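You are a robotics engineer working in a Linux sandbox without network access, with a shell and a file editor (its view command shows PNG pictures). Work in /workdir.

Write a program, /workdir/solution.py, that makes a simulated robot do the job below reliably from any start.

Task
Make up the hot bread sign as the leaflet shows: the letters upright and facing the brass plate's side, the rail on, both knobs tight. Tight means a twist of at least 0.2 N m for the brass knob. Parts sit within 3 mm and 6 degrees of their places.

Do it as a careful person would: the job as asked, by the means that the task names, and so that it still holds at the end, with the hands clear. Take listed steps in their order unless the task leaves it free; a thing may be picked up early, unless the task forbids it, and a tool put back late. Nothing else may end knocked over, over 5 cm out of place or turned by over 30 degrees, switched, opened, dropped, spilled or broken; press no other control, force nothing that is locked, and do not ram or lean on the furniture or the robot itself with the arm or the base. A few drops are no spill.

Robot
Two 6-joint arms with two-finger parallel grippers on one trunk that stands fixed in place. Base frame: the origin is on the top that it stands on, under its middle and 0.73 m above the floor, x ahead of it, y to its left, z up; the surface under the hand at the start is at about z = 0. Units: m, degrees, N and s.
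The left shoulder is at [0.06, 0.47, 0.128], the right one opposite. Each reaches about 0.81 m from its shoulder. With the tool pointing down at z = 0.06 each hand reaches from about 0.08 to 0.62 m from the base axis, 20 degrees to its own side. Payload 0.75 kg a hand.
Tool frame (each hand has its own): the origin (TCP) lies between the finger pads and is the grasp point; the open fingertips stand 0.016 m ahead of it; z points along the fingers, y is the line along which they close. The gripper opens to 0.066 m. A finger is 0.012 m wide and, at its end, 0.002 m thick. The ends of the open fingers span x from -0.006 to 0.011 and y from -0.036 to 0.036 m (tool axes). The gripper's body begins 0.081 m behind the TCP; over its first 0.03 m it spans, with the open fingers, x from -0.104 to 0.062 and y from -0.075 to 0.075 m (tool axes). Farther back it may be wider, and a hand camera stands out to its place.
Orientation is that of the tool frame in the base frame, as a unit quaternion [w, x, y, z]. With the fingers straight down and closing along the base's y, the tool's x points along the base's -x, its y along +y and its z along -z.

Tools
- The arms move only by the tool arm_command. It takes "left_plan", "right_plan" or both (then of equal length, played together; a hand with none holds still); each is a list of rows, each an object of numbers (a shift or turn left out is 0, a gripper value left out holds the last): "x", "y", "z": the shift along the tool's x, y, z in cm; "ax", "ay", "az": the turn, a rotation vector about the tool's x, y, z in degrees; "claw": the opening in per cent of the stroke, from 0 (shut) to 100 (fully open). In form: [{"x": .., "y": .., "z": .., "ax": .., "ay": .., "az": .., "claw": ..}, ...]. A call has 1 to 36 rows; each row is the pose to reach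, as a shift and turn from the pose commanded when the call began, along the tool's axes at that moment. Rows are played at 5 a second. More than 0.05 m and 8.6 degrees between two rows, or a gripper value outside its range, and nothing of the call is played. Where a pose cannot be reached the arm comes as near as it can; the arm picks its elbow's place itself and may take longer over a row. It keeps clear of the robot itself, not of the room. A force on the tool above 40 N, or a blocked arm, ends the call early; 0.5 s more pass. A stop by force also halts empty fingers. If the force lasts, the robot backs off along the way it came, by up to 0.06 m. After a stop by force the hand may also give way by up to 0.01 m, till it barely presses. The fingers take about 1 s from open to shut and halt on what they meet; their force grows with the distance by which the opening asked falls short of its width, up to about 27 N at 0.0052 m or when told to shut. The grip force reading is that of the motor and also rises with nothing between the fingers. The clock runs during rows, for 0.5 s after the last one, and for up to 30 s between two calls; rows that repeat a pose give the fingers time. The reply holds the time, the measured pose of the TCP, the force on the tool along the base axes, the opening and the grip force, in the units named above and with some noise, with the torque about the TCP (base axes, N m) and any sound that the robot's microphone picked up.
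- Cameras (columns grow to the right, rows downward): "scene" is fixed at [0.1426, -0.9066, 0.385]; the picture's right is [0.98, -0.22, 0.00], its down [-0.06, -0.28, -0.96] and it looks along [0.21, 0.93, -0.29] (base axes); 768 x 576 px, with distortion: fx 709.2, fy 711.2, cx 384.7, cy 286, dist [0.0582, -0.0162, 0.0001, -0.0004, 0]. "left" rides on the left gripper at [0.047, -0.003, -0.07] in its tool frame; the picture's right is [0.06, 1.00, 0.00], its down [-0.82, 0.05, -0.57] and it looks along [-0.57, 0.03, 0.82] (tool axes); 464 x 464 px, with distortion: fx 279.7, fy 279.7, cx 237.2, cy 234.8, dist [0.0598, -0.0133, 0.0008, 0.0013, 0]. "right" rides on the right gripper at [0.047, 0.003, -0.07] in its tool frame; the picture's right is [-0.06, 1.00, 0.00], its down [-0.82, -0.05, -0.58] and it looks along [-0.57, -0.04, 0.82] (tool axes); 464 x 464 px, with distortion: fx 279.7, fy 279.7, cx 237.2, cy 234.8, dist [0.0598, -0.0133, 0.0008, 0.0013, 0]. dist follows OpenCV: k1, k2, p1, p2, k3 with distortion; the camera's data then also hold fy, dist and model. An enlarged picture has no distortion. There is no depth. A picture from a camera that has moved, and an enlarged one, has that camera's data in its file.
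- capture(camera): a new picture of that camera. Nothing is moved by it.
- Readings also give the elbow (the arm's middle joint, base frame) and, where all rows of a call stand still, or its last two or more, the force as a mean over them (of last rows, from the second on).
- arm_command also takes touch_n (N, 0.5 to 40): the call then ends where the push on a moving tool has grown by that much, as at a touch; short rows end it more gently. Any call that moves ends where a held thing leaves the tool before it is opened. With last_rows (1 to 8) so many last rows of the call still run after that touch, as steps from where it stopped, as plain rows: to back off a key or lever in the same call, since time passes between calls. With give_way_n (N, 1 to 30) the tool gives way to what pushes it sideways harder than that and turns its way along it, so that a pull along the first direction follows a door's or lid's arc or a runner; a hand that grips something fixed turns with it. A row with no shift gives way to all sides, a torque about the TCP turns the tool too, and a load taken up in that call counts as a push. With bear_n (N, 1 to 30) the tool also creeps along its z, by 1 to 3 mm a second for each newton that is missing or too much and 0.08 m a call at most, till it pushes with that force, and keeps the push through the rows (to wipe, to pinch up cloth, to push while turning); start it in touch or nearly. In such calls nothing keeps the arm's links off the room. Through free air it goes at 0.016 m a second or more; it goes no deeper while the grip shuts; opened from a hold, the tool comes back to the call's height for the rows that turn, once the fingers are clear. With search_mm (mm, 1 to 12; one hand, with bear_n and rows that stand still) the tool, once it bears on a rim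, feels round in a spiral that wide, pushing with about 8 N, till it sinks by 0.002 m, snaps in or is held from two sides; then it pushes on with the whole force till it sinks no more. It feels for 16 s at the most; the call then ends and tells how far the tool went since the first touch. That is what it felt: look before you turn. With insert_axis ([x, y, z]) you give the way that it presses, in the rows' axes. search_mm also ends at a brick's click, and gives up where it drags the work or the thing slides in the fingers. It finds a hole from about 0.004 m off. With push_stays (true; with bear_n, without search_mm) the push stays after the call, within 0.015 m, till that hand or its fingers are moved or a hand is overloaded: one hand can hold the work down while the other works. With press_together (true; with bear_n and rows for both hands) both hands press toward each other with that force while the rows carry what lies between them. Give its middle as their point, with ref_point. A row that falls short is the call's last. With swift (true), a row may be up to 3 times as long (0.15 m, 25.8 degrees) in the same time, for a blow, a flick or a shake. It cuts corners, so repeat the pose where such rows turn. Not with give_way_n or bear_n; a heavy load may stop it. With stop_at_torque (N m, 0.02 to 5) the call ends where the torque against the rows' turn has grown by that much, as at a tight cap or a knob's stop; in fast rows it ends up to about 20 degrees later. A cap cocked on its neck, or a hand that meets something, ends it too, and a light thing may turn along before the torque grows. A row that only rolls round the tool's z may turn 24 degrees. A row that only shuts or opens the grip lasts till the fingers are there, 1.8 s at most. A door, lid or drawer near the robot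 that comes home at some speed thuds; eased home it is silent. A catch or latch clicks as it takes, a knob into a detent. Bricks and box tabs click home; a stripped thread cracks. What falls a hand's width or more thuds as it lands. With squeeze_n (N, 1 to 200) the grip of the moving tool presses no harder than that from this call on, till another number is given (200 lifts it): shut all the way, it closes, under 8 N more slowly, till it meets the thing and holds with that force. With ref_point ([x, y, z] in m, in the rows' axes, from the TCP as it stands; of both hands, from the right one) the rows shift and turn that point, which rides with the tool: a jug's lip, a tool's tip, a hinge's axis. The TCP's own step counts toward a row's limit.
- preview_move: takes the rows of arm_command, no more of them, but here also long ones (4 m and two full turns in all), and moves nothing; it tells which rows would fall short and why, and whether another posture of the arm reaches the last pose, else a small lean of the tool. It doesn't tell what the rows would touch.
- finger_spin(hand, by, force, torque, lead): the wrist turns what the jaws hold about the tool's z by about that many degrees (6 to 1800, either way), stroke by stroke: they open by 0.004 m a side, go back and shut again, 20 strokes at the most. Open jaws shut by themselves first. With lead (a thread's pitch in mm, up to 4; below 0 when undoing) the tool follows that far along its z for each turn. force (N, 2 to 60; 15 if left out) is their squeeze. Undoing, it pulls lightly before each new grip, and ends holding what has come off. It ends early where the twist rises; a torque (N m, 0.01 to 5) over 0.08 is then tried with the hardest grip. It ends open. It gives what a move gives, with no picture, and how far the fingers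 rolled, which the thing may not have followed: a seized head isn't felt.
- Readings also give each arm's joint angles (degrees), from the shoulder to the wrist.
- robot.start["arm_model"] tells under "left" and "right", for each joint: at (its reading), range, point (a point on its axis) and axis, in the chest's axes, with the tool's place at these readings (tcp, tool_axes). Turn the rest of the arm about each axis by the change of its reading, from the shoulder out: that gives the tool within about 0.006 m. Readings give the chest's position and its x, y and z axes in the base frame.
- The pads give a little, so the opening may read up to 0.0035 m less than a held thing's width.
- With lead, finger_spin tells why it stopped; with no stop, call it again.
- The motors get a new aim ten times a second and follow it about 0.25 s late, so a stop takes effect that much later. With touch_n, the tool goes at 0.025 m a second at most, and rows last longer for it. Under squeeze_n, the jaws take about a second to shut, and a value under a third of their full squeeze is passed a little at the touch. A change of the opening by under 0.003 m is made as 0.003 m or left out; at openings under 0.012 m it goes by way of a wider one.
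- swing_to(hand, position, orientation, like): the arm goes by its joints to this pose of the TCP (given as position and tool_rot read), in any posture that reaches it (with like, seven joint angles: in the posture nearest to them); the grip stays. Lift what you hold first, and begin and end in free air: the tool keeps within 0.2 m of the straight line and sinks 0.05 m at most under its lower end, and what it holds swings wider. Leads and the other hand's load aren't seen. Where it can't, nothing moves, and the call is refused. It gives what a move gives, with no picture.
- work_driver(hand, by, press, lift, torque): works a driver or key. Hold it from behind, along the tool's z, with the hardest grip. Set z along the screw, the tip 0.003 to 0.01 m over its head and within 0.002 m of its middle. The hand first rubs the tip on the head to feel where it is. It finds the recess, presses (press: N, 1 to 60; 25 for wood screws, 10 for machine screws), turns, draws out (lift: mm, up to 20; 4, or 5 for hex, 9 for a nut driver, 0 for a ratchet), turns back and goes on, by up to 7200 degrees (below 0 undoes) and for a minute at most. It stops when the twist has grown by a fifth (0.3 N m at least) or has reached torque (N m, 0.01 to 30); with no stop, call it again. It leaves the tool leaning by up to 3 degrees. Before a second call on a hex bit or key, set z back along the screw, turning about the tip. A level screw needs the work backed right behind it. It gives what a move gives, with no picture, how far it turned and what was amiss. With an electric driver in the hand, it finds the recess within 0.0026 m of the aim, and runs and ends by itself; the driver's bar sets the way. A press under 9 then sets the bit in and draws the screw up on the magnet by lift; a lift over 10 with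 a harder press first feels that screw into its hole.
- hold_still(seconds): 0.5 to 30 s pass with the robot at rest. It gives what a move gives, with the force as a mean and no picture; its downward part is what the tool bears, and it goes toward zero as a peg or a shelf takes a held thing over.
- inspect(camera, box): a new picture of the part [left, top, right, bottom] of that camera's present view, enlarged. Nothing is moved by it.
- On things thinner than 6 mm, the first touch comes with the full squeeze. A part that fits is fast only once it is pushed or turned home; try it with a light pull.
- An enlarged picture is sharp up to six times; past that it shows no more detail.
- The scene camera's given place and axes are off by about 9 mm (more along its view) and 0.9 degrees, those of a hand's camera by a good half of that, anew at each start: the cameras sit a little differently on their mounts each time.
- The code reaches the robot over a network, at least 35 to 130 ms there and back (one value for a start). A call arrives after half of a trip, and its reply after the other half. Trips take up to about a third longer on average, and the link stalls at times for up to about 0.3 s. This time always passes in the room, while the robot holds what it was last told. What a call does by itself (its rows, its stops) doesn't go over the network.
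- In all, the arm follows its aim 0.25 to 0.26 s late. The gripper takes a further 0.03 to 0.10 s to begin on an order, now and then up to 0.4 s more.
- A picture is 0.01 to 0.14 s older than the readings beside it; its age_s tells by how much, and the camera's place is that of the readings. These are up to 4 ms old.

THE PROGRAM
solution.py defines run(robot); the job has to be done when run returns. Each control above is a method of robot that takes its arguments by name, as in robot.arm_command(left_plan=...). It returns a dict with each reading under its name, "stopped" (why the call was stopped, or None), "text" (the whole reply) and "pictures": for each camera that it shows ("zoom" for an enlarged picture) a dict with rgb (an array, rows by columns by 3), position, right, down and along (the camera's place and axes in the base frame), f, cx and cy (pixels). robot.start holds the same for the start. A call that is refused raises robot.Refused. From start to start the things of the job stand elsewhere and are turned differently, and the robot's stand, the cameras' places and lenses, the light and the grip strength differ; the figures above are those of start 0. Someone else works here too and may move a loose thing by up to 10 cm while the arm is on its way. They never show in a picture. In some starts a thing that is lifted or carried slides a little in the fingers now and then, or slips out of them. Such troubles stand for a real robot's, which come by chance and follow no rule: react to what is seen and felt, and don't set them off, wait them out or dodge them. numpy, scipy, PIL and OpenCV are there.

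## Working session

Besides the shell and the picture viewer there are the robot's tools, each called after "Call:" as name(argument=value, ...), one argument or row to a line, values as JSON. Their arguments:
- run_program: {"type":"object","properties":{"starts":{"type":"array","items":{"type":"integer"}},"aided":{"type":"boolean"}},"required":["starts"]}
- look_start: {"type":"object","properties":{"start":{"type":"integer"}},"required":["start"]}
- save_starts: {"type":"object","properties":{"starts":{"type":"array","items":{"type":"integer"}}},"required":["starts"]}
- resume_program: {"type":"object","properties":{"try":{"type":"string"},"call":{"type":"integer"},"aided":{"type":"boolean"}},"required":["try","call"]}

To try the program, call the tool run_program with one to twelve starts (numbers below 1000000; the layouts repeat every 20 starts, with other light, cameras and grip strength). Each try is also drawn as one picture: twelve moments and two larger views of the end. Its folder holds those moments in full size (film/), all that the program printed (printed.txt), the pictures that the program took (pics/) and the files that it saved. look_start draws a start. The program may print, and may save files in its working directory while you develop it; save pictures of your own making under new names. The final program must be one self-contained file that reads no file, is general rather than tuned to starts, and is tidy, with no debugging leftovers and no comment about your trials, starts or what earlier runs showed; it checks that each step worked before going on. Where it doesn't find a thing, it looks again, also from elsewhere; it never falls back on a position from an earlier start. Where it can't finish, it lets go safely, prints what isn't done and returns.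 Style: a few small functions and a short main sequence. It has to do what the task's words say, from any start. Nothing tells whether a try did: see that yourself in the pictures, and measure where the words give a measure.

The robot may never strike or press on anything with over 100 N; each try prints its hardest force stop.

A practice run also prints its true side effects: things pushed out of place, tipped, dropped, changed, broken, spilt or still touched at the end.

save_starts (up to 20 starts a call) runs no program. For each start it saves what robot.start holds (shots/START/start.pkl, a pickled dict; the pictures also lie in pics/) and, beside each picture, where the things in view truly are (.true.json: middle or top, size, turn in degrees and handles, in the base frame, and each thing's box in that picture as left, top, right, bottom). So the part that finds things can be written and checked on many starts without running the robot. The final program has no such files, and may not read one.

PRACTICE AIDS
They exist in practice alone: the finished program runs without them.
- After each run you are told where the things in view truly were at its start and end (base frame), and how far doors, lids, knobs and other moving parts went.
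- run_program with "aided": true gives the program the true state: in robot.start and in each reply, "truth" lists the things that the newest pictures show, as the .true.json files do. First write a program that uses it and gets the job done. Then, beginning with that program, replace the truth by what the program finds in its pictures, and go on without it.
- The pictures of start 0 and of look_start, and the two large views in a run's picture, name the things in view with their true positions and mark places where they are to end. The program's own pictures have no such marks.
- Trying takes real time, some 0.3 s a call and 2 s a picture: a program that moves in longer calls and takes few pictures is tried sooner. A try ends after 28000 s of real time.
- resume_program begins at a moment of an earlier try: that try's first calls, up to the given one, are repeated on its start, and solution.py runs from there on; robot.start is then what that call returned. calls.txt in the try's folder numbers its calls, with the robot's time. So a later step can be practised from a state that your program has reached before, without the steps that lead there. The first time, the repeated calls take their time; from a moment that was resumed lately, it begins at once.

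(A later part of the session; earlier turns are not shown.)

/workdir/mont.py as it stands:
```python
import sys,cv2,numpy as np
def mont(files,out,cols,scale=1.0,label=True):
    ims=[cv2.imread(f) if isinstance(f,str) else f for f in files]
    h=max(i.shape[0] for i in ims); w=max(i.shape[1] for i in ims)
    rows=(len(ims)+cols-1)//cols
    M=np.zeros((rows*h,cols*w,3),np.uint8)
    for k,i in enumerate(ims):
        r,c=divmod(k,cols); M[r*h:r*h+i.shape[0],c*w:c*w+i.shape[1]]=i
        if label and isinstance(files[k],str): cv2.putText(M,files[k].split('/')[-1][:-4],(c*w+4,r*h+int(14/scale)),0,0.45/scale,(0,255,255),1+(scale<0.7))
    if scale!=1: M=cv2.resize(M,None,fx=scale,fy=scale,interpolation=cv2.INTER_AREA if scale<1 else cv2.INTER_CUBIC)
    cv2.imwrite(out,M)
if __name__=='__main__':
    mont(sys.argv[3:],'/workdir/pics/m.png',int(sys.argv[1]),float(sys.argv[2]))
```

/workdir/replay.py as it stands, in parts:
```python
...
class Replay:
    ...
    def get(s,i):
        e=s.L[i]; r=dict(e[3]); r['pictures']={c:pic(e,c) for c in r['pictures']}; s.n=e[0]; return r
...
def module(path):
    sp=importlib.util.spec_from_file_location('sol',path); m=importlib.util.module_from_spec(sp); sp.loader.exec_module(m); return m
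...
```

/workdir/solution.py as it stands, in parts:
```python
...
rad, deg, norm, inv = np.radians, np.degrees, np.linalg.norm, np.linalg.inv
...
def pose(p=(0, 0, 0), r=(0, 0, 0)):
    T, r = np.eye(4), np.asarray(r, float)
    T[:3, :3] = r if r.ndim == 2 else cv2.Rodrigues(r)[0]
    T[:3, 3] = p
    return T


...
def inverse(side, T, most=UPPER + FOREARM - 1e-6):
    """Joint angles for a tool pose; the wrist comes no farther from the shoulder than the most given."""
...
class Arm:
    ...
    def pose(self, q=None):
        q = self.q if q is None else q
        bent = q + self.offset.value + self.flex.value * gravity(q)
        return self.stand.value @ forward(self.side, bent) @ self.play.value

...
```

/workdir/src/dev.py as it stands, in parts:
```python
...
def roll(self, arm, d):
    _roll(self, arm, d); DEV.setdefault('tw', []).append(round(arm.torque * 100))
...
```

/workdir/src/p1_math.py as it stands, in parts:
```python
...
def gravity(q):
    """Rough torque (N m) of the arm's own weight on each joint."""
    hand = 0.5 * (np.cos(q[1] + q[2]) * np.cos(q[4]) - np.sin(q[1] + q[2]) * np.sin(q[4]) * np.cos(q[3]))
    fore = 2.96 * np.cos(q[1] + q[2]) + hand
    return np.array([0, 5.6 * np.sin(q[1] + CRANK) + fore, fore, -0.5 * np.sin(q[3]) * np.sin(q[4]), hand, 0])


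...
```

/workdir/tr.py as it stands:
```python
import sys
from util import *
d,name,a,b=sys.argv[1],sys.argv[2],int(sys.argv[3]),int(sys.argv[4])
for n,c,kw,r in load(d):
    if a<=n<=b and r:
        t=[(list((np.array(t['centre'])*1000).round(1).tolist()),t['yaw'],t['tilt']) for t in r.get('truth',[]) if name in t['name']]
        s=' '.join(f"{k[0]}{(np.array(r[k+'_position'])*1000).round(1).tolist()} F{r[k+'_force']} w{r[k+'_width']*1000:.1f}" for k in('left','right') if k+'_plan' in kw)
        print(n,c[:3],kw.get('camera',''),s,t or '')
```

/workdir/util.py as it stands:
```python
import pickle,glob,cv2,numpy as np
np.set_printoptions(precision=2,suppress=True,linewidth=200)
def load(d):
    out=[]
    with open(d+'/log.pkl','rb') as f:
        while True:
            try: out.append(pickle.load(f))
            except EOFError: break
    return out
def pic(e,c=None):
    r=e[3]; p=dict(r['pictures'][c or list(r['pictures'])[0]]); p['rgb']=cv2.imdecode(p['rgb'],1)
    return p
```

```bash
cd /workdir && awk '$1>=690 && $1<=830' runs/023_start125/dev.txt | grep -v "recognise\|settle" | cut -c1-170
```

```text
693 l sees rail 0.70/260 0.74/260 d[-0.2 2. 1.3] [0.1 0.2 0.1] -> [407.8 -22.5 18. ] [-0. 0. 84.4]
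695 r sees rail 0.68/252 0.80/260 d[-0.2 0.6 -0.5] [0. 0.1 0. ] -> [407.7 -22.5 18. ] [-0. 0. 84.4]
697 l sees rail 0.78/205 0.77/206 d[0.8 0.5 -1. ] [-0. -0.1 0. ] -> [407.6 -22.3 18. ] [-0. 0. 84.4]
698 r sees rail 0.68/187 0.78/188 d[-0. 1.1 -0.1] [-0. 0. 0.] -> [407.3 -22.3 18. ] [-0. 0. 84.4]
706 l sees rail 0.54/129 0.51/124 d[0.8 -0.4 -0.7] [0. -0.1 0.1] -> [-192.9 0.4 18.9] [-180. 0.1 -0.1]
707 r sees rail 0.60/119 0.63/122 d[-0.1 -0.1 -0.2] [-0.1 0.2 -0. ] -> [-151.1 -0.1 19. ] [179.9 -0.2 -180. ]
709 l MISSES base 0.56/206 0.66/186 -> [312.6 -30.4 0.2] [-0. -0. -90.1]
709 TROUBLE the base is no longer where it was
712 l sees base 0.56/209 0.47/187 d[-0.3 -3.4 -0.2] [-0.1 0.1 1.2] -> [309.4 -30.1 0.2] [-0. -0. -88.9]
712 l sees rail 0.65/128 0.65/131 d[-0. 0.2 -0.4] [-0.1 -0.1 -0.1] -> [-193. 0.2 19.2] [180. 0.2 -0.1]
713 r sees base 0.73/283 0.73/282 d[0.4 -0.5 -0.1] [-0. -0. 0.1] -> [309.3 -30.2 0.1] [-0. -0. -88.9]
713 r sees rail 0.69/120 0.71/124 d[-0. 0. -0.2] [-0. 0.1 0. ] -> [-151.1 -0. 19.3] [179.9 -0.3 180. ]
715 l MISSES base 0.00/0 -> [309.3 -30.2 0.1] [-0. -0. -88.9]
715 l sees rail 0.54/127 0.63/138 d[-0. 0.1 0.4] [-0. 0.1 -0. ] -> [-193. 0.1 18.8] [179.9 0.1 -0.1]
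716 r MISSES base 0.00/0 -> [309.3 -30.2 0.1] [-0. -0. -88.9]
716 r sees rail 0.51/120 0.63/100 d[0. 0.1 0.2] [-0. -0.1 0. ] -> [-151.1 0. 19. ] [179.9 -0.2 180. ]
720 PUSH [(array([-0.03, -0.4 , 1.52]), [8.4, -6.5, 13.1]), (array([-0.5 , -0.19, 1.87]), [1.1, 0.2, 9.2])]
720 let go at [-44.9 121.7 17.5] [-0.3 0. -177.5] [(0.0257, [8.4, -6.5, 13.1]), (0.0257, [1.1, 0.2, 9.2])]
723 l sees rail 0.70/209 0.69/209 d[4.6 -1.3 -0.5] [0. -0.1 0.1] -> [430.4 20.6 17.9] [0. 0. 93.7]
724 r sees rail 0.70/210 0.68/214 d[-0. 0.3 -0.4] [0. 0. -0.] -> [430.3 20.6 17.9] [0. 0. 93.6]
732 ROUTE rail from [430.3 20.6 17.9] [0. 0. 93.6] stops 0 to [310.2 -30.9 70. ] [0. 0. 91.2] {'left': '[152. -0. 18.5] [180. 0. -0.]', 'right': '[-176. 0. 18.5] [180. 0.
734 l sees rail 0.69/252 0.71/252 d[1.6 0.3 -1.5] [0. -0.3 0. ] -> [430.2 20.8 17.8] [0. -0. 93.6]
736 r sees rail 0.62/260 0.70/260 d[0.4 -0.6 0.1] [-0.1 -0. 0.1] -> [430.4 20.9 17.8] [0. -0. 93.7]
738 l sees rail 0.75/202 0.75/202 d[-0.1 -0.1 -0.2] [-0. -0.1 0.1] -> [430.4 20.9 17.8] [0. -0. 93.7]
739 r sees rail 0.60/188 0.64/184 d[-1.2 1. -0.3] [-0. -0. 0.] -> [430.2 20.6 17.8] [0. -0. 93.7]
748 l sees rail 0.82/131 0.81/130 d[-0.5 -0.6 0.7] [0. 0.3 0.2] -> [-152.8 0.6 17.8] [-180. -0.3 -0.2]
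749 r sees rail 0.62/129 0.62/132 d[0.1 0.9 -0.7] [-0.1 0.4 0.4] -> [-175.1 0.9 21.1] [179.9 -0.4 179.7]
751 l sees base 0.99/141 d[-0. -1.4 0.3] [-0.1 -0.1 0. ] -> [309.4 -30.8 0. ] [-0. -0. -88.8]
752 r sees base 0.83/94 0.82/94 d[-0.9 -0.6 0.2] [-0.1 0.1 -0.2] -> [309.1 -30.4 0. ] [-0. -0. -88.9]
753 l sees base 1.00/139 d[-0.1 0.1 -0.1] [0. -0. -0.] -> [309.2 -30.4 0. ] [-0. -0. -88.9]
754 r sees base 0.84/94 0.83/92 d[-0. -0.1 -0. ] [0. 0. -0.] -> [309.1 -30.4 0. ] [-0. -0. -88.9]
757 l sees base 0.97/140 d[0.2 0.1 -0.1] [-0. 0. -0.] -> [309.2 -30.5 0. ] [-0. -0. -88.9]
758 r sees base 0.84/92 0.84/92 d[-0.3 -0.2 0.2] [0. 0. 0.] -> [309.1 -30.4 0. ] [-0. -0. -88.9]
760 PUSH [(array([-0.12, 0.07, 0.12]), [1.3, -1.9, 5.5]), (array([-0.11, 0.43, -0.32]), [1.9, 1.3, 7.1])]
761 PUSH [(array([-3.16, -0.89, 11.14]), [1.3, -3.4, 18.4]), (array([-0.21, -1.41, 4.8 ]), [6.0, 5.6, 21.1])]
765 l sees base 0.96/139 d[-0. -0.5 -0.1] [-0. 0. 0.] -> [309. -30.4 0. ] [-0. -0. -88.9]
766 r sees base 0.84/94 0.84/94 d[-0.2 0. -0.1] [0. -0. -0.] -> [308.9 -30.3 0. ] [-0. -0. -88.9]
772 PUSH [(array([-1.43, 0.78, 0.57]), [3.7, -6.2, 5.4]), (array([0.87, 1.19, -0.27]), [1.4, 5.1, 5.6])]
773 PUSH [(array([-1.77, -0.62, 6.06]), [0.0, -4.2, 14.0]), (array([0.55, -2.25, 5.06]), [6.1, 9.6, 20.7])]
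777 l sees base 0.85/133 d[0.4 0.4 0. ] [0. -0. 0.] -> [309.1 -30.5 0. ] [-0. -0. -88.9]
778 r sees base 0.85/99 d[0. 0. -0.] [0. -0. -0.] -> [309.1 -30.5 0. ] [-0. -0. -88.9]
784 PUSH [(array([-0.89, 1.32, 0.69]), [2.5, -4.4, 5.6]), (array([1.05, 0.71, -0.56]), [-0.6, 5.6, 6.3])]
785 PUSH [(array([-0.75, 0.03, 5. ]), [3.4, -8.0, 14.7]), (array([1.21, -1.76, 5.07]), [6.1, 8.4, 20.6])]
789 l sees base 0.74/133 0.81/140 d[-0.5 -0. 0.2] [-0. 0. 0.] -> [309. -30.3 0. ] [-0. -0. -88.9]
790 r sees base 0.84/93 0.83/93 d[-0.5 -0.1 0.2] [-0. 0. -0.] -> [309. -30.1 0. ] [-0. -0. -88.9]
796 PUSH [(array([-0.85, 1.32, -0.08]), [0.8, -7.6, 5.1]), (array([0.87, 2.2 , -1. ]), [1.7, 7.7, 7.0])]
797 PUSH [(array([-1.83, -0.88, 3.96]), [1.8, -8.0, 11.0]), (array([0.14, -2.74, 4.46]), [6.5, 11.1, 19.3])]
797 let go at [2.7 1.7 73. ] [-0.3 0.4 -179.7] [(0.0224, [1.8, -8.0, 11.0]), (0.0257, [6.5, 11.1, 19.3])]
800 l MISSES rail 0.41/205 0.52/201 -> [0. -0. 70.] [0. 0. 180.]
800 TROUBLE the rail is no longer where it was
806 l MISSES rail 0.27/182 0.63/179 -> [0. -0. 70.] [0. 0. 180.]
809 r MISSES rail 0.15/167 0.47/180 -> [0. -0. 70.] [0. 0. 180.]
812 l sees rail 0.64/170 0.69/169 d[0.6 -4.2 0.2] [-0.3 -0.2 0.2] -> [-0. 0.1 70.1] [0. -0.1 -180. ]
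819 ROUTE knob from [182.6 -199.1 -0. ] [-0. -0. 0.9] stops 0 to [312.3 -222.6 91.1] [-0. -0. 91.1] {'right': '[2.6 1.5 18. ] [-180. 0. -150.]'} 0.2
821 r sees knob 1.00/62 d[-0.9 -0. -0.3] [0. 0. 1.7] -> [182.1 -199.1 -0. ] [0. -0. 2.6]
823 r sees knob 0.66/62 0.66/62 d[-0. 0.1 -0.7] [-0. -0. 1.6] -> [182.1 -199.1 -0. ] [0. -0. 4.2]
829 r sees knob 0.80/33 0.86/32 d[0.4 0.1 0.3] [0. -0.1 0. ] -> [2.4 -0.1 18.7] [-180. 0.1 -150. ]
```

```bash
cd /workdir && python3 tr.py runs/023_start125 "sign rail" 0 1400 | awk '{k=$(NF-4) $(NF-3) $(NF-2) $(NF-1) $NF; if (k!=p && $NF ~ /\]$/ && ($1>690 || $1<3)) print; if ($NF ~ /\]$/) p=k}' | cut -c1-190 | head -60; grep "FOUND\|recognise rail 2" runs/023_start125/dev.txt | cut -c1-150; ls runs/023_start125/p*_100.png
```

```text
0 sta   [([403.0, 16.0, 26.0], -95.0, 0)]
703 arm  l[419.0, 178.1, 36.0] F[-7.2, 6.5, 0.0] w25.7 r[385.3, -162.7, 40.0] F[5.8, 5.2, 0.4] w25.7 [([403.0, 17.0, 26.0], -95.0, 0)]
704 arm  l[418.7, 178.9, 59.8] F[-0.6, 0.0, -9.9] w25.7 r[385.3, -162.1, 64.9] F[-2.4, -0.8, -10.5] w25.7 [([403.0, 17.0, 50.0], -95.0, 0)]
705 arm  l[380.7, 180.6, 154.1] F[4.4, -3.2, -7.5] w25.7 r[343.4, -162.6, 159.8] F[-1.2, -1.3, -8.6] w25.7 [([364.0, 17.0, 144.0], -95.0, 0)]
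706 cap left  [([363.0, 17.0, 145.0], -95.0, 0)]
708 arm  l[308.5, 171.5, 139.4] F[11.2, -13.2, 1.3] w25.7 r[301.5, -172.0, 144.1] F[13.2, 12.2, 1.7] w25.7 [([306.0, 8.0, 129.0], -89.0, 0)]
709 cap left  [([305.0, 8.0, 129.0], -89.0, 0)]
710 arm  l[309.2, 172.6, 189.7] F[1.1, -0.6, -8.6] w25.7 r[301.0, -172.3, 195.1] F[0.2, 1.4, -9.1] w25.7 [([306.0, 9.0, 180.0], -90.0, 0)]
711 arm  l[372.1, 220.1, 155.1] F[-0.9, 0.3, 4.3] w25.7 r[388.3, -125.0, 161.1] F[-16.1, -15.1, -7.1] w25.7 [([380.0, 56.0, 145.0], -86.0, 0)]
714 arm  l[409.9, 218.5, 49.8] F[-9.1, 5.8, 1.8] w25.7 r[430.5, -123.7, 53.6] F[-17.6, -13.5, 0.2] w25.7 [([420.0, 56.0, 39.0], -86.0, 0)]
716 cap right  [([421.0, 56.0, 39.0], -86.0, 0)]
717 arm  l[409.7, 217.8, 39.0] F[-0.5, 1.2, 4.5] w25.7 r[430.1, -124.4, 42.8] F[-3.1, -2.5, 2.6] w25.7 [([420.0, 56.0, 28.0], -86.0, 0)]
718 arm  l[411.3, 217.0, 40.2] F[-1.6, 1.9, -9.8] w25.7 r[432.0, -125.1, 46.3] F[-7.7, -4.7, -4.4] w25.7 [([421.0, 55.0, 31.0], -86.0, 0)]
719 arm  r[432.2, -124.8, 45.4] F[11.0, 9.4, 2.4] w25.7 [([422.0, 55.0, 31.0], -86.0, 0)]
720 arm  l[410.9, 217.1, 35.9] F[8.4, -6.5, 13.1] w25.7 r[431.7, -124.6, 40.5] F[1.1, 0.2, 9.2] w25.7 [([421.0, 55.0, 26.0], -86.0, 0)]
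745 arm  l[413.7, 180.4, 36.0] F[2.6, -1.6, -0.3] w25.7 r[435.4, -144.2, 41.8] F[9.2, 7.0, 1.9] w25.7 [([422.0, 55.0, 26.0], -85.0, 0)]
746 arm  l[414.6, 181.2, 61.1] F[-1.3, -0.5, -9.6] w25.7 r[435.7, -144.2, 67.0] F[-1.6, -1.4, -10.0] w25.7 [([423.0, 56.0, 51.0], -85.0, 0)]
747 arm  l[376.3, 182.7, 155.8] F[1.2, 1.3, -9.2] w25.7 r[394.1, -145.0, 161.5] F[-1.8, -1.8, -10.1] w25.7 [([383.0, 56.0, 145.0], -86.0, 0)]
748 cap left  [([383.0, 56.0, 146.0], -86.0, 0)]
749 cap right  [([383.0, 56.0, 147.0], -85.0, 0)]
750 arm  l[303.4, 130.7, 139.4] F[8.8, -12.1, 2.8] w25.7 r[305.3, -194.6, 147.7] F[13.3, 11.9, 3.4] w25.7 [([304.0, 5.0, 130.0], -88.0, 1)]
751 cap left  [([303.0, 4.0, 130.0], -88.0, 1)]
755 arm  l[302.2, 130.8, 119.7] F[0.3, -0.8, 5.8] w25.7 r[302.4, -193.8, 125.4] F[3.5, 1.8, 7.8] w25.7 [([302.0, 5.0, 109.0], -88.0, 0)]
756 arm  l[302.3, 130.9, 121.1] F[6.0, -6.2, -5.9] w25.7 r[302.2, -194.1, 126.6] F[9.1, 8.8, -1.7] w25.7 [([302.0, 5.0, 111.0], -88.0, 0)]
759 arm  l[301.5, 130.1, 117.5] F[2.4, -2.6, 6.1] w25.7 r[302.1, -194.6, 121.3] F[0.6, 1.2, 6.7] w25.7 [([301.0, 5.0, 106.0], -88.0, 0)]
760 arm  l[301.5, 130.0, 110.3] F[1.3, -1.9, 5.5] w25.7 r[301.8, -194.7, 114.5] F[1.9, 1.3, 7.1] w25.7 [([302.0, 4.0, 99.0], -88.0, 0)]
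761 arm  l[301.9, 127.3, 97.8] F[1.3, -3.4, 18.4] w25.7 r[303.9, -194.9, 95.9] F[6.0, 5.6, 21.1] w25.7 [([303.0, 4.0, 91.0], -88.0, 3)]
762 arm  l[302.9, 128.2, 122.2] F[0.2, 1.0, -9.7] w25.4 r[304.3, -194.4, 121.9] F[-1.8, -1.0, -10.8] w25.7 [([303.0, 4.0, 116.0], -88.0, 3)]
763 arm  l[302.1, 129.6, 123.7] F[-8.0, 13.4, -3.6] w25.4 r[302.8, -193.3, 127.2] F[0.3, -0.4, -11.4] w25.7 [([302.0, 6.0, 119.0], -88.0, 2)]
764 arm  l[300.9, 129.4, 121.3] F[2.2, -4.2, 6.9] w25.4 r[301.3, -193.6, 127.4] F[4.0, 5.1, 2.8] w25.7 [([301.0, 5.0, 118.0], -88.0, 2)]
767 arm  l[301.1, 129.1, 117.3] F[1.2, -3.2, 5.6] w25.4 r[301.2, -193.4, 122.1] F[0.7, 3.6, 6.5] w25.7 [([301.0, 5.0, 113.0], -88.0, 2)]
768 arm  l[301.3, 129.3, 117.5] F[10.1, -16.6, -1.8] w25.4 r[301.7, -193.3, 123.1] F[-11.2, -7.5, -5.0] w25.7 [([301.0, 6.0, 114.0], -88.0, 2)]
770 arm  l[301.0, 128.9, 118.1] F[-8.7, 11.0, -4.6] w25.4 r[301.0, -193.8, 121.8] F[5.4, 8.5, 4.5] w25.7 [([301.0, 5.0, 114.0], -88.0, 2)]
772 arm  l[300.6, 128.7, 110.7] F[3.7, -6.2, 5.4] w25.4 r[301.0, -193.7, 114.5] F[1.4, 5.1, 5.6] w25.7 [([301.0, 5.0, 106.0], -88.0, 2)]
773 arm  l[301.5, 128.4, 92.7] F[0.0, -4.2, 14.0] w22.8 r[304.7, -194.1, 96.1] F[6.1, 9.6, 20.7] w25.7 [([303.0, 5.0, 91.0], -88.0, 3)]
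774 arm  l[302.4, 128.5, 121.2] F[0.1, -0.6, -8.7] w22.8 r[304.4, -194.7, 126.1] F[-1.4, 0.3, -11.1] w25.7 [([303.0, 4.0, 120.0], -88.0, 3)]
775 arm  l[301.3, 130.4, 122.3] F[10.1, -17.1, -1.9] w22.8 r[301.6, -192.8, 126.6] F[3.6, 3.6, -3.2] w25.7 [([301.0, 6.0, 121.0], -88.0, 3)]
776 arm  l[300.5, 131.2, 122.1] F[-3.0, 3.8, -1.9] w22.8 r[300.4, -191.9, 126.9] F[3.2, 9.0, 2.0] w25.7 [([300.0, 7.0, 121.0], -88.0, 3)]
779 arm  l[301.3, 129.7, 118.3] F[2.0, -5.8, 6.0] w22.8 r[301.6, -193.2, 123.0] F[0.5, 7.9, 7.8] w25.7 [([301.0, 5.0, 117.0], -88.0, 3)]
780 arm  l[301.0, 130.7, 116.4] F[10.4, -20.2, -0.5] w22.8 r[300.6, -192.4, 121.8] F[-9.5, -7.6, -2.1] w25.7 [([301.0, 6.0, 116.0], -88.0, 3)]
782 arm  l[301.3, 129.6, 119.0] F[-5.8, 4.6, -6.4] w22.8 r[301.2, -193.6, 123.7] F[11.6, 15.9, 0.8] w25.7 [([301.0, 5.0, 118.0], -88.0, 3)]
783 arm  l[302.1, 130.9, 117.8] F[2.0, -8.0, 3.9] w22.8 r[301.4, -192.5, 122.9] F[-7.8, -8.4, -1.5] w25.7 [([302.0, 6.0, 117.0], -88.0, 3)]
784 arm  l[300.4, 129.9, 110.9] F[2.5, -4.4, 5.6] w22.8 r[301.7, -192.8, 114.3] F[-0.6, 5.6, 6.3] w25.7 [([301.0, 6.0, 110.0], -88.0, 3)]
785 arm  l[301.3, 130.0, 91.7] F[3.4, -8.0, 14.7] w22.4 r[304.2, -192.7, 96.1] F[6.1, 8.4, 20.6] w25.7 [([302.0, 6.0, 91.0], -88.0, 3)]
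786 arm  l[301.9, 130.8, 121.2] F[0.0, 0.0, -9.3] w22.4 r[304.0, -192.4, 126.6] F[-1.1, 1.6, -10.9] w25.7 [([302.0, 6.0, 121.0], -88.0, 3)]
787 arm  l[301.6, 128.9, 122.5] F[-6.9, 11.4, -3.6] w22.4 r[302.5, -194.4, 127.7] F[10.5, 15.3, -1.2] w25.7 [([302.0, 4.0, 122.0], -88.0, 3)]
788 arm  r[300.8, -195.0, 127.4] F[12.1, 14.4, 0.3] w25.7 [([301.0, 4.0, 122.0], -88.0, 3)]
791 arm  l[300.7, 128.3, 120.1] F[2.6, -9.2, 4.3] w22.4 r[300.8, -194.7, 121.9] F[1.9, 4.3, 7.4] w25.7 [([301.0, 4.0, 119.0], -88.0, 3)]
792 arm  l[301.4, 129.3, 118.0] F[1.9, -7.2, 5.1] w22.4 r[302.3, -193.4, 120.6] F[-13.3, -6.3, -4.4] w25.7 [([302.0, 5.0, 117.0], -88.0, 3)]
793 arm  r[302.4, -194.1, 121.5] F[11.4, 18.4, -2.3] w25.7 [([301.0, 5.0, 117.0], -88.0, 3)]
794 arm  l[301.4, 128.3, 119.2] F[-6.6, 8.5, -4.7] w22.4 r[301.5, -195.2, 122.9] F[12.0, 16.3, 0.8] w25.7 [([301.0, 4.0, 119.0], -88.0, 3)]
796 arm  l[300.3, 128.6, 110.4] F[0.8, -7.6, 5.1] w22.4 r[300.2, -194.4, 113.9] F[1.7, 7.7, 7.0] w25.7 [([300.0, 4.0, 110.0], -89.0, 3)]
797 arm  l[302.0, 127.4, 91.0] F[1.8, -8.0, 11.0] w22.4 r[305.2, -195.2, 95.5] F[6.5, 11.1, 19.3] w25.7 [([303.0, 3.0, 91.0], -88.0, 3)]
798 arm  l[302.3, 128.9, 89.0] F[-3.1, 5.6, -5.5] w38.3 r[305.0, -196.7, 93.9] F[-5.3, -6.7, -5.4] w37.6 [([304.0, 3.0, 91.0], -88.0, 5)]
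841 arm  r[300.6, -209.4, 111.8] F[2.7, 4.0, 12.2] w24.4 [([305.0, 3.0, 91.0], -88.0, 5)]
856 arm  r[302.1, -212.3, 111.9] F[6.3, 5.3, 7.9] w24.8 [([305.0, 3.0, 91.0], -88.0, 6)]
871 arm  r[302.2, -212.2, 111.1] F[2.7, 2.6, 0.3] w38.0 [([304.0, 3.0, 91.0], -88.0, 4)]
875 arm  r[301.1, -212.5, 111.3] F[6.6, 6.2, 10.1] w24.4 [([305.0, 3.0, 91.0], -88.0, 5)]
877 arm  r[301.3, -211.8, 111.3] F[5.5, 5.5, 6.4] w24.4 [([305.0, 3.0, 91.0], -88.0, 6)]
881 arm  r[301.8, -211.3, 111.0] F[6.4, 6.6, 6.0] w24.4 [([305.0, 2.0, 91.0], -88.0, 6)]
33 recognise rail 2 True 0.67/207 0.72/225 0.66/204 0.42/232 0.71/198 0.72/221 [407.3 -24.6 18. ] [-0. -0. 84.]
68 FOUND base [310.3 -29.7 -0. ] [-0. 0. -88.9]
68 FOUND rail [408.4 -22.7 18. ] [-0. -0. 84.3]
68 FOUND rail rest [430.7 17.3 -0.1] [0. 0. 93.7]
68 FOUND leaflet [559.5 -23.2 3.5] [0.1 0.1 -98.3]
68 FOUND letter rack [349.2 341.4 0. ] [0. 0. -86.9]
68 FOUND letter rack [361.6 -361.4 0. ] [0. -0. -88.3]
68 FOUND knob [183.6 -198.1 -0. ] [-0. -0. 1.1]
68 FOUND knob [473.3 288.2 -0. ] [-0. -0. -0.4]
runs/023_start125/p060_02_100.png
```

```bash
cd /workdir && python3 mont.py 3 0.5 runs/023_start125/f{033,693,695,697,706,800}.jpg; for d in runs/023_* runs/021_*; do echo ${d: -3} $(grep "sees rail\|MISSES rail" $d/dev.txt | awk '{printf "%s ", $5}' | cut -c1-150); done | grep /
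```

```text
110 0.95/173 1.00/178 1.00/146 1.00/102 0.87/154 0.89/150 0.99/114 1.00/113 0.93/161 0.91/260 0.89/252 0.97/200 0.98/198 0.96/135 0.91/127 0.66/207 0.68/2
113 0.93/165 0.77/260 0.92/252 0.79/180 0.91/204 0.85/120 0.94/129 0.67/199 0.79/194
114 0.95/256
115 0.82/216 0.79/246 0.80/252 0.81/194 0.84/192 0.91/131 0.88/120 0.71/234 0.69/189
119 0.91/256 0.89/252 0.90/260 0.98/184 0.98/182 0.93/129 0.94/112 0.72/229 0.70/185
121 0.76/239 0.76/260 0.79/252 0.83/205 0.85/214 0.82/142 0.84/147 0.78/213 0.64/241
122 0.78/256 0.80/245 0.83/260 0.85/189 0.87/191 0.80/112 0.85/126 0.82/187 0.72/201
123 0.74/259 0.82/252 0.79/260 0.83/213 0.79/202 0.88/131 0.83/130 0.65/202 0.68/198
124 0.69/253 0.75/252 0.84/252 0.78/196 0.86/203 0.85/125 0.85/129 0.82/204 0.68/205
125 0.67/226 0.70/260 0.68/252 0.78/205 0.68/187 0.54/129 0.60/119 0.65/128 0.69/120 0.54/127 0.51/120 0.70/209 0.70/210 0.69/252 0.62/260 0.75/202 0.60/1
126 0.93/260 0.79/252 0.84/246 0.82/181 0.86/183 0.67/112 0.84/115 0.77/192 0.73/191
127 0.83/212 0.78/252 0.80/260 0.78/206 0.85/202 0.90/134 0.91/131 0.69/208 0.71/207
110 0.96/171
113 0.88/170
114 0.95/255 0.80/54 0.98/52 0.88/52 0.93/163 0.94/158 0.97/109 0.89/112 0.93/119 0.98/93 0.99/93 0.93/252 0.88/252 0.95/192 0.98/189 0.91/121 0.93/110 0.
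115 0.82/217 0.80/250 0.81/252 0.80/194 0.82/198 0.92/122 0.88/117 0.64/202 0.72/192
116 0.78/227 0.86/252 0.89/252 0.87/196 0.93/208 0.90/117 0.89/139 0.89/192 0.82/232
117 0.86/246 0.72/260 0.67/252 0.89/202 0.71/195 0.79/122 0.85/118 0.71/198 0.80/195
118 0.91/227 0.90/252 0.90/252 0.95/203 0.96/205 0.94/134 0.96/126 0.76/212 0.76/207
119 0.91/256 0.89/252 0.90/260 0.99/190 0.96/194 0.92/124 0.96/117 0.73/210 0.64/187
120 0.72/252 0.81/260 0.82/252 0.81/186 0.86/209 0.90/118 0.95/139 0.71/192 0.72/232
121 0.82/234
122 0.80/256 0.77/246 0.79/260 0.85/185 0.87/202 0.83/116 0.82/127 0.80/114 0.78/127 0.71/114 0.75/128 0.80/246 0.78/260 0.82/184 0.86/192 0.85/113 0.78/1
127 0.82/212 0.74/252 0.83/260 0.81/202 0.86/204 0.90/137 0.93/136 0.66/213 0.70/209
```

View /workdir/pics/m.png

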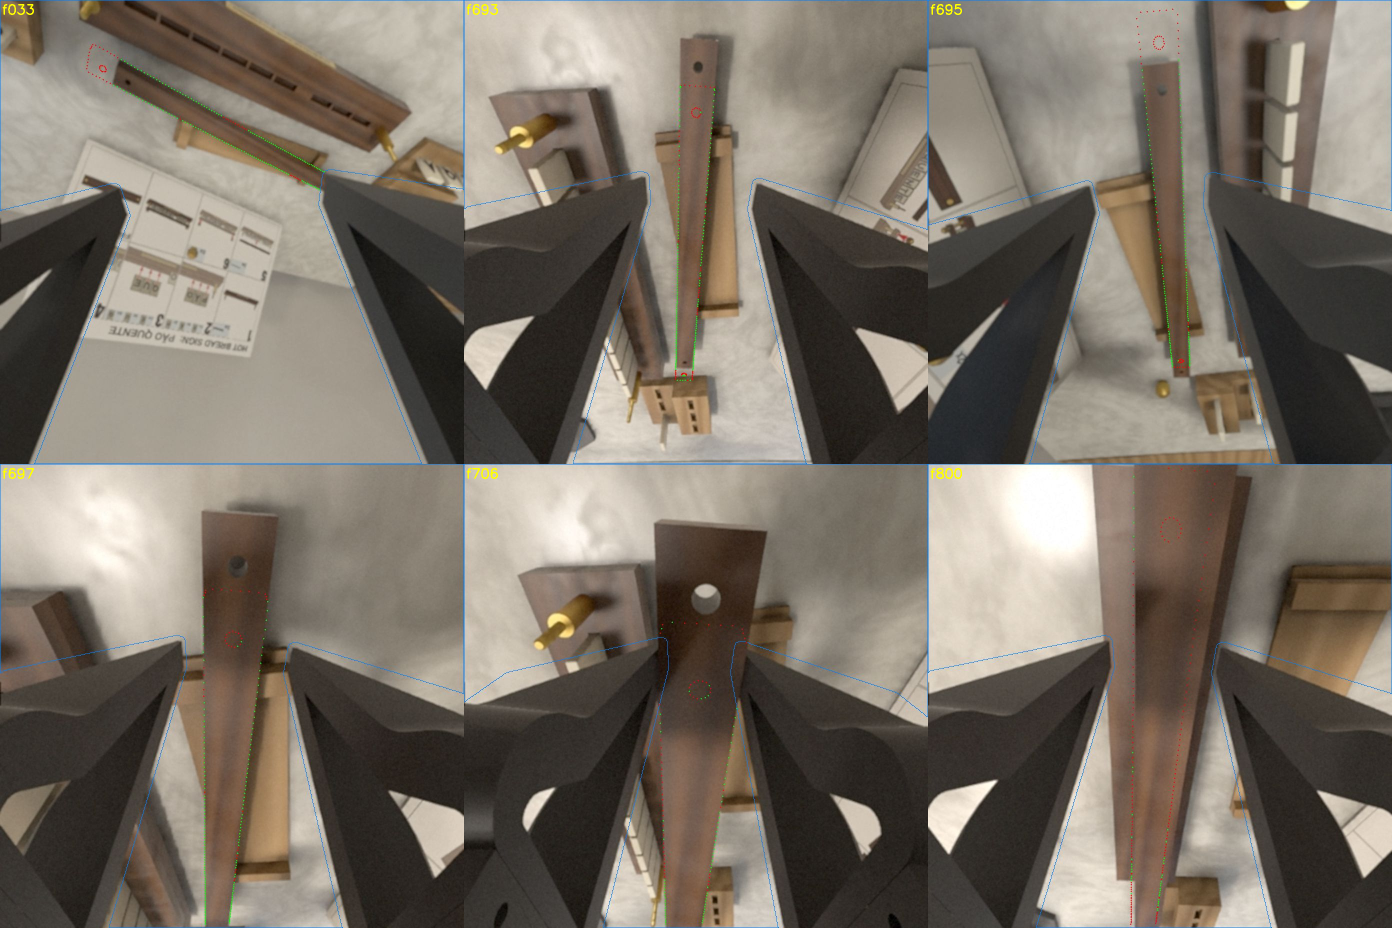

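```bash
cd /workdir && export OMP_NUM_THREADS=1 OPENBLAS_NUM_THREADS=1 && cat > fine.py <<'E'
"""commanded and reached joint angles of every arm call (from the rows)"""
from replay import *
m=module('solution.py')
def series(d):
    aim={}; out={'left':[],'right':[]}
    for n,c,kw,r in load(d):
        if not r or 'left_position' not in r: continue
        P=lambda p,w:m.pose(p,m.Rotation.from_quat([*w[1:],w[0]]).as_matrix())
        for s in out:
            rows=None
            if c=='swing_to' and kw['hand']==s: aim[s]=P(kw['position'],kw['orientation']); rows=[aim[s]]
            if s+'_plan' in kw:
                rows=[aim[s]@m.pose([x.get(k,0)/100 for k in 'xyz'],m.rad([x.get('a'+k,0) for k in 'xyz'])) for x in kw[s+'_plan']]; aim[s]=rows[-1]
            if s in aim: out[s].append((n,None if rows is None else np.array([m.deg(m.inverse(s,T)) for T in rows]),m.deg(m.inverse(s,P(r[s+'_position'],r[s+'_tool_rot']))),r['t']))
    return out
if __name__=='__main__':
    S=series(sys.argv[1])[sys.argv[2]]; a=None
    for (n0,_,q0,t0),(n,rows,q,t) in zip(S,S[1:]):
        if int(sys.argv[3])<=n<=int(sys.argv[4]): print(n,len(rows) if rows is not None else 0,'dcmd',(rows[-1]-a)[:5] if rows is not None else '','dq',(q-q0)[:5],'cmd-q',((rows[-1] if rows is not None else a)-q)[:5])
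        if rows is not None: a=rows[-1]
E
python3 fine.py runs/023_start114 right 263 271;  python3 fine.py runs/023_start114 right 281 294; python3 ins.py 8 023 | cut -c1-330 | head -30; cat ins.py
```

```text
263 7 dcmd [ -0.25   7.97  16.14  -0.24 -22.92] dq [ -0.38   6.87  15.93  -0.11 -22.44] cmd-q [-0.01  0.14  0.4   0.01 -0.79]
265 5 dcmd [-0.01  4.33  4.38  0.02 -9.06] dq [-0.21  4.33  4.53  0.   -9.44] cmd-q [ 0.19  0.13  0.25  0.03 -0.4 ]
266 1 dcmd [ 0.12 -1.42 -0.82  0.14  0.88] dq [-0.01 -0.43  0.06  0.21  0.56] cmd-q [ 0.32 -0.85 -0.63 -0.04 -0.08]
267 1 dcmd [ 0.12  1.32 -0.94 -0.06 -0.83] dq [ 0.27  0.07 -0.67 -0.16 -0.77] cmd-q [ 0.17  0.4  -0.9   0.06 -0.14]
268 1 dcmd [-0.24  0.09  1.76 -0.    1.  ] dq [-0.    0.28  0.67  0.04  0.75] cmd-q [-0.06  0.21  0.19  0.01  0.11]
269 1 dcmd [ 0.   -1.29 -1.79 -0.02 -0.85] dq [-0.09 -0.37 -0.78  0.09 -0.15] cmd-q [ 0.03 -0.71 -0.82 -0.1  -0.59]
270 4 dcmd [-0.03  0.22  0.37  0.09  0.6 ] dq [ 0.31  0.04 -0.17 -0.16  0.21] cmd-q [-0.31 -0.53 -0.28  0.16 -0.2 ]
271 6 dcmd [ 0.33 -3.59 -4.51 -0.11  6.83] dq [ 0.37 -2.9  -4.01 -0.23  6.23] cmd-q [-0.36 -1.22 -0.79  0.28  0.4 ]
282 1 dcmd [ 0.01  2.1   2.14  0.1  -0.93] dq [ 0.01  0.11  1.04  0.11 -0.34] cmd-q [-0.19 -0.19  0.04  0.27 -0.4 ]
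283 1 dcmd [-0.06 -0.08 -1.46 -0.17  0.34] dq [ 0.01  0.12 -0.63 -0.01  0.04] cmd-q [-0.26 -0.4  -0.78  0.12 -0.1 ]
284 1 dcmd [-0.06 -1.73  1.42  0.05 -0.18] dq [-0.08 -0.15  0.46  0.14 -0.23] cmd-q [-0.24 -1.97  0.17  0.03 -0.05]
285 1 dcmd [ 0.1   1.83  0.04 -0.08  0.79] dq [ 0.03  0.19  0.16 -0.07  0.74] cmd-q [-0.17 -0.33  0.06  0.02  0.01]
286 1 dcmd [-0.09 -2.21 -1.12 -0.04 -0.96] dq [-0.02  0.1  -0.45 -0.1  -0.46] cmd-q [-0.24 -2.64 -0.61  0.08 -0.49]
287 6 dcmd [ 0.06  2.56  1.88  0.22 -1.25] dq [-0.01 -0.25  0.9  -0.07 -1.35] cmd-q [-0.18  0.17  0.37  0.37 -0.39]
288 2 dcmd [ 0.18 -3.02 -2.1  -0.38  1.65] dq [-0.01 -0.07 -1.16  0.03  1.34] cmd-q [ 0.02 -2.78 -0.57 -0.04 -0.08]
289 1 dcmd [-0.12  0.56  0.84  0.41  0.93] dq [ 0.06  0.01  0.45 -0.05  0.62] cmd-q [-0.16 -2.24 -0.18  0.43  0.23]
290 1 dcmd [-0.15 -0.18 -1.15  0.08 -0.6 ] dq [-0.05  0.12 -0.87  0.17  0.1 ] cmd-q [-0.25 -2.54 -0.47  0.34 -0.47]
292 1 dcmd [ 0.    2.22  1.54  0.16 -0.86] dq [-0.07 -0.1   1.16  0.31 -1.26] cmd-q [-0.17 -0.22 -0.09  0.19 -0.07]
293 1 dcmd [ 0.02 -0.02 -0.59 -0.31  0.7 ] dq [-0.04  0.17 -0.06 -0.1   0.39] cmd-q [-0.11 -0.4  -0.62 -0.02  0.24]
294 5 dcmd [ 0.11  0.4   1.37 -0.03 -1.71] dq [ 0.02  0.12  0.23 -0.06 -0.56] cmd-q [-0.03 -0.11  0.52  0.02 -0.9 ]
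115 359 N l (1.0 -0.0 6.1) (2.2 0.7 6.1) (3.1 -0.0 5.9) (1.9 0.9 6.0) (3.5 0.5 6.5) (-0.4 0.0 5.4) (1.9 0.1 5.4) (1.1 0.0 5.0) (1.0 -1.0 3.7) (0.2 0.6 5.0) (1.1 -0.4 4.6) (0.3 -0.4 -0.3) (0.6 -0.1 4.6) 
     end [85.6 -0.3 18.5] [-0.4 -0.1 0.1] [(0.0078, hand [25.7 0.3 42.3] [-179.1 -27.1 178.2]
121 145 Ã l (1.3 0.7 5.8) (-0.2 0.7 4.9) (0.3 0.1 5.3) (1.7 0.3 6.6) (1.7 0.1 6.9) (2.3 0.5 7.0) (-0.2 0.6 5.7) (0.7 0.1 6.8) (1.1 0.1 7.2) (2.0 -0.3 7.2) (0.6 -0.6 0.4) (0.7 -0.5 3.9) 
     end [-120.2 -0.5 17.9] [0. -0.3 0. ] hand [2.2 0. 48.9] [179.3 -2.4 179.1]
121 423 N l (0.6 0.0 5.7) (-0.3 -0.2 5.4) (0.3 0.1 5.9) (1.6 0.9 7.3) (1.9 -0.0 7.3) (1.8 0.2 7.3) (-0.0 -0.5 6.2) (2.9 -0.3 7.3) (2.7 0.5 7.4) (2.8 -0.6 7.6) (-0.0 -0.1 -2.0) (0.6 -0.3 4.0) 
     end [81.7 -0.3 18. ] [-0.1 -0.2 -0. hand [17.7 1.1 46.6] [-178.9 -13.3 179.7]
123 815 knob l (0.9 -1.0 2.1) (0.9 -0.7 2.1) (0.7 -1.3 2.4) (0.0 -0.3 2.2) (0.7 0.2 3.8) (1.1 -1.1 4.2) (1.2 -0.9 3.8) (1.0 -0.6 3.8) (0.5 0.4 3.2) (0.9 -0.3 3.8) (0.5 -0.1 3.3) (0.5 -0.4 2.4) (-0.8 -0.2 5.8) 
     end [72.9 -87.8 3.8] [0.1 0.5 -178.6] [(0.0231, hand [-0.8 0.2 14.4] [-177.7 -0.4 90.3]
125 146 Ã l (-0.8 -0.0 4.7) (-0.0 1.1 5.9) (-0.1 0.1 5.0) (1.6 0.8 6.4) (-0.0 0.9 6.5) (0.8 0.8 6.3) (0.3 0.2 5.7) (1.4 0.6 6.1) (1.0 1.3 6.5) (1.6 1.4 6.6) (0.7 0.1 5.3) (2.0 1.3 6.6) (-0.8 0.2 1.5) 
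     end [-32.9 -128.2 -0.5] [0.1 -0.1 -31.2] [(0.0083, hand [-4.4 1.3 53.3] [-179.1 1.3 177.4]
125 281 Ã l (0.3 0.9 4.8) (-0.7 -0.3 4.8) (0.3 0.5 5.5) (2.1 0.3 6.4) (1.7 1.1 6.2) (0.2 0.5 5.3) (-0.1 0.7 0.2) (0.1 0.2 3.0) 
     end [-119.9 -0.7 17. ] [0.1 -0.1 0.1] hand [18.5 0.4 47.8] [179.4 -12.6 -179.1]
125 347 O r (-3.7 1.7 11.6) (0.7 -0.7 0.5) (-0.1 0.1 8.8) (-2.8 1.2 11.7) (-0.1 0.2 -0.1) (-0.9 0.5 7.4) (-4.7 0.5 10.5) (1.3 -0.2 -1.6) (-0.4 0.6 5.6) 
     end [-83.5 -0.6 19.5] [-0.4 0.3 -0.3] [(0.0083, hand [32. -0.5 39.2] [-179.6 31.2 -1.1]
125 732 rail l (-0.1 0.1 0.1) (-3.2 -0.9 11.1) (-1.4 0.8 0.6) (-1.8 -0.6 6.1) (-0.9 1.3 0.7) (-0.8 0.0 5.0) (-0.8 1.3 -0.1) (-1.8 -0.9 4.0) 
     end [2.7 1.7 73. ] [-0.3 0.4 -179.7] hand 
127 265 U r (-1.5 0.8 5.9) (-1.5 0.6 6.0) (-2.1 -0.0 4.3) (-2.0 -0.7 3.1) (-1.5 0.0 6.0) (-0.3 0.2 4.5) (-3.5 0.5 5.9) (-2.7 0.4 6.5) (-1.7 1.2 6.2) (-1.3 -0.5 4.2) (-1.2 1.0 6.2) (-1.2 -0.1 5.2) (-0.6 1.2 3.0) 
     end [84.8 -90.5 1. ] [-0. 0.3 55.1] hand [25.4 0.4 43.2] [179.6 30.3 0.4]
import sys,re,glob
for d in sorted(sum((glob.glob(f'runs/{g}*') for g in sys.argv[2:]),[])):
    cur=None
    for l in open(d+'/dev.txt'):
        w=l.split()
        if w[1]=='ROUTE': cur=[d.split('start')[1],w[0],w[3] if w[2]=='tile' else w[2],re.search(r"\{'(\w)",l)[1]] if 'stops 0' in l else None; n=0; hand=''
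        elif cur and w[1]=='PUSH':
            m=re.search(r'array\(\[(.*?)\]\)',l)[1]; v=[float(x) for x in m.split(',')]; n+=1; cur.append(f"({v[0]:.1f} {v[1]:.1f} {v[2]:.1f})")
        elif cur and len(w)>3 and w[2]=='sees' and w[3] in('tile','knob'): hand=l.split('->')[1].strip()
        elif cur and w[1]=='let':
            if n>=int(sys.argv[1]): print(*cur,'\n     end',' '.join(w[4:11]),'hand',hand)
            cur=None
```

```bash
cd /workdir && export OMP_NUM_THREADS=1 OPENBLAS_NUM_THREADS=1 && python3 - <<'E'
from fine import *
np.set_printoptions(precision=3)
for d,s,a,b in(('runs/023_start114','left',265,310),('runs/023_start121','right',150,210)):
    R=[r for n,c,kw,r in load(d) if a<n<b and s+'_position' in r]
    for k,f in(('position',1000),('tool_rot',115),('elbow',1000),('joint angles',1)): 
        X=np.array([r[s+'_'+k] for r in R])*f; print(k,X.mean(0),X.std(0))
    Q=np.array([m.deg(m.inverse(s,m.pose(r[s+'_position'],m.Rotation.from_quat(np.roll(r[s+'_tool_rot'],-1)).as_matrix()))) for r in R]); print(Q.mean(0),Q.std(0))
E
```

```text
position [249.149 484.835 299.622] [0.05  0.123 0.041]
tool_rot [ -2.875   0.115 114.885  -2.76 ] [0. 0. 0. 0.]
elbow [-28.1 459.2 421. ] [0. 0. 0.]
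joint angles [ -6.9   -28.1     0.    103.041   2.411 108.3    -6.5  ] [0.    0.    0.    0.049 0.031 0.    0.   ]
[  6.988 -28.143  13.029  -2.505 108.282   6.383] [0.034 0.009 0.008 0.002 0.008 0.035]
position [ 253.734 -494.9    301.172] [0.047 0.    0.045]
tool_rot [ -2.07   -0.23  115.     -2.185] [0. 0. 0. 0.]
elbow [ -27.  -463.1  421.1] [0. 0. 0.]
joint angles [ -4.8 -27.9   0.  102.5  -2.5 107.3  -5.9] [0. 0. 0. 0. 0. 0. 0.]
[ -4.922 -27.873  12.493  -2.459 107.228  -5.842] [0.001 0.01  0.014 0.    0.007 0.001]
```

```bash
cd /workdir && export OMP_NUM_THREADS=1 OPENBLAS_NUM_THREADS=1 && cat > t_fric.py <<'E'
from fine import *
np.set_printoptions(precision=3)
if not os.path.exists('/tmp/fric.pkl'):
    D=[]
    for d in sorted(glob.glob('runs/023_*')):
        push={int(l.split()[0]) for l in open(d+'/dev.txt') if ' PUSH ' in l}
        for s,S in series(d).items():
            a=None; L=[]
            for (n0,_,q0,t0),(n,rows,q,t) in zip(S,S[1:]):
                if rows is not None:
                    if a is not None and n not in push and n-1 not in push and np.abs(rows[-1]-a)[:5].max()>.05 and not(len(rows)==4 and np.abs(rows[-1]-rows[0]).max()<3 and np.abs(q-q0).max()<1): L.append((n,a,rows,q0,q,t))
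                    a=rows[-1]
            D.append((d[-3:],s,L))
    pickle.dump(D,open('/tmp/fric.pkl','wb'))
D=pickle.load(open('/tmp/fric.pkl','rb'))
def model(q,s):
    load=m.gravity(m.rad(q)); return (np.array([0.13,0.58,0.4,0.14,0.18,0.22])+np.array([0,.1,0,0,0,0])*abs(load))*s-np.array([0,.17,.45,0,0,0])-np.array([0,.195,0,.5,.8,0])*load
def test(g,split=True,g2=0):
    R=[[] for _ in range(5)]
    for d,s,L in D:
        trim=np.zeros((2,6))
        for n,a,rows,q0,q,t in L:
            last=rows[-1]-(rows[-2] if len(rows)>1 else a); sg=np.sign(last); ok=((q-q0)*sg>.25)&(abs(last)>.08); k=(sg<0).astype(int)
            e=rows[-1]-q-model(q,sg)-trim[k,range(6)]
            for j in range(5):
                if ok[j]:
                    if len(rows)==1: R[j].append(e[j])
                    trim[k[j],j]+=g*e[j].clip(-.57,.57); trim[1-k[j],j]+=g2*e[j].clip(-.57,.57)
    return np.array([np.sqrt(np.mean(np.square(np.clip(r,-.8,.8)))) for r in R]),np.array([np.mean(r) for r in R]),[len(r) for r in R]
if __name__=='__main__':
    for g,g2 in((0,0),(.05,0),(.1,0),(.2,0),(.35,0),(.5,0),(.7,0),(.2,.1),(.2,-.1),(.35,.2),(.35,-.2)): print(g,g2,*test(g,g2=g2))
E
python3 t_fric.py
```

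```text
0 0 [0.167 0.185 0.269 0.182 0.236] [-0.012  0.001  0.084 -0.001 -0.009] [226, 410, 843, 387, 924]
0.05 0 [0.177 0.161 0.254 0.18  0.237] [-0.017  0.004  0.022 -0.004  0.005] [226, 410, 843, 387, 924]
0.1 0 [0.187 0.158 0.256 0.179 0.239] [-0.016  0.005  0.019 -0.004  0.007] [226, 410, 843, 387, 924]
0.2 0 [0.194 0.159 0.259 0.18  0.24 ] [-0.014  0.004  0.023 -0.003  0.005] [226, 410, 843, 387, 924]
0.35 0 [0.198 0.164 0.267 0.186 0.245] [-0.014  0.004  0.029 -0.003  0.001] [226, 410, 843, 387, 924]
0.5 0 [0.202 0.171 0.277 0.193 0.252] [-0.015  0.004  0.034 -0.004 -0.001] [226, 410, 843, 387, 924]
0.7 0 [0.21  0.184 0.293 0.206 0.266] [-0.016  0.003  0.04  -0.005 -0.003] [226, 410, 843, 387, 924]
0.2 0.1 [0.19  0.159 0.256 0.186 0.241] [-0.014  0.003  0.018 -0.005  0.006] [226, 410, 843, 387, 924]
0.2 -0.1 [0.193 0.16  0.263 0.176 0.241] [-0.016  0.006  0.028 -0.001  0.003] [226, 410, 843, 387, 924]
0.35 0.2 [0.201 0.162 0.266 0.193 0.25 ] [-0.011  0.002  0.019 -0.005  0.004] [226, 410, 843, 387, 924]
0.35 -0.2 [0.196 0.168 0.27  0.181 0.245] [-0.018  0.006  0.036 -0.001 -0.   ] [226, 410, 843, 387, 924]
```

```bash
cd /workdir && export OMP_NUM_THREADS=1 OPENBLAS_NUM_THREADS=1 && python3 - <<'E'
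from t_fric import *
np.set_printoptions(precision=2)
for name,sel in(('multi',lambda r:len(r)>1),('single',lambda r:len(r)==1)):
    X=[];C=[]
    for d,s,L in D:
        Y=[]
        for n,a,rows,q0,q,t in L:
            last=rows[-1]-(rows[-2] if len(rows)>1 else a); sg=np.sign(last); ok=((q-q0)*sg>.25)&(abs(last)>.08)
            if sel(rows) and ok[[1,2,4]].all():
                e=(rows[-1]-q-model(q,sg)); Y.append(e[[1,2,4]])
        if len(Y)>3: X+=list(Y-np.mean(Y,0))
    X=np.clip(X,-1,1); print(name,len(X),X.std(0)); print(np.corrcoef(X.T))
# joint 2, single rows: residual against size of move and what joint 1 did
P=[]
for d,s,L in D:
    for n,a,rows,q0,q,t in L:
        if len(rows)==1:
            sg=np.sign(rows[0]-a); want=rows[0]-model(q,sg)-q0; P.append([sg,want,q-q0,rows[0]-a])
P=np.array(P)
for j in(0,1,2,3,4):
    w=P[:,1,j]*P[:,0,j]; g=P[:,2,j]*P[:,0,j]
    print(j,*[f"{lo}:{(g-w)[k].mean():.2f}±{(g-w)[k].std():.2f}({k.sum()})" for lo,hi in((-.1,0),(0,.1),(.1,.2),(.2,.4),(.4,.8),(.8,3)) for k in[(w>lo)&(w<=hi)] if k.sum()>3])
E
```

```text
multi 2908 [0.19 0.28 0.26]
[[ 1.   -0.61  0.37]
 [-0.61  1.   -0.81]
 [ 0.37 -0.81  1.  ]]
single 180 [0.17 0.24 0.22]
[[ 1.   -0.6   0.56]
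 [-0.6   1.   -0.78]
 [ 0.56 -0.78  1.  ]]
0 -0.1:0.07±0.06(323) 0:0.01±0.08(341) 0.1:-0.04±0.10(347) 0.2:-0.09±0.11(387) 0.4:-0.14±0.20(97) 0.8:-0.30±0.30(19)
1 -0.1:0.12±0.10(147) 0:0.06±0.12(215) 0.1:0.02±0.14(227) 0.2:-0.04±0.16(361) 0.4:-0.12±0.19(187) 0.8:-0.50±0.48(33)
2 -0.1:0.19±0.16(87) 0:0.09±0.17(119) 0.1:0.05±0.20(152) 0.2:-0.07±0.21(421) 0.4:-0.14±0.24(543) 0.8:-0.30±0.28(184)
3 -0.1:0.09±0.11(345) 0:0.06±0.12(381) 0.1:0.00±0.14(319) 0.2:-0.02±0.17(353) 0.4:-0.11±0.22(140) 0.8:-0.13±0.19(25)
4 -0.1:0.12±0.16(136) 0:0.05±0.16(145) 0.1:0.04±0.18(191) 0.2:-0.02±0.21(394) 0.4:-0.09±0.23(539) 0.8:-0.17±0.24(226)
```

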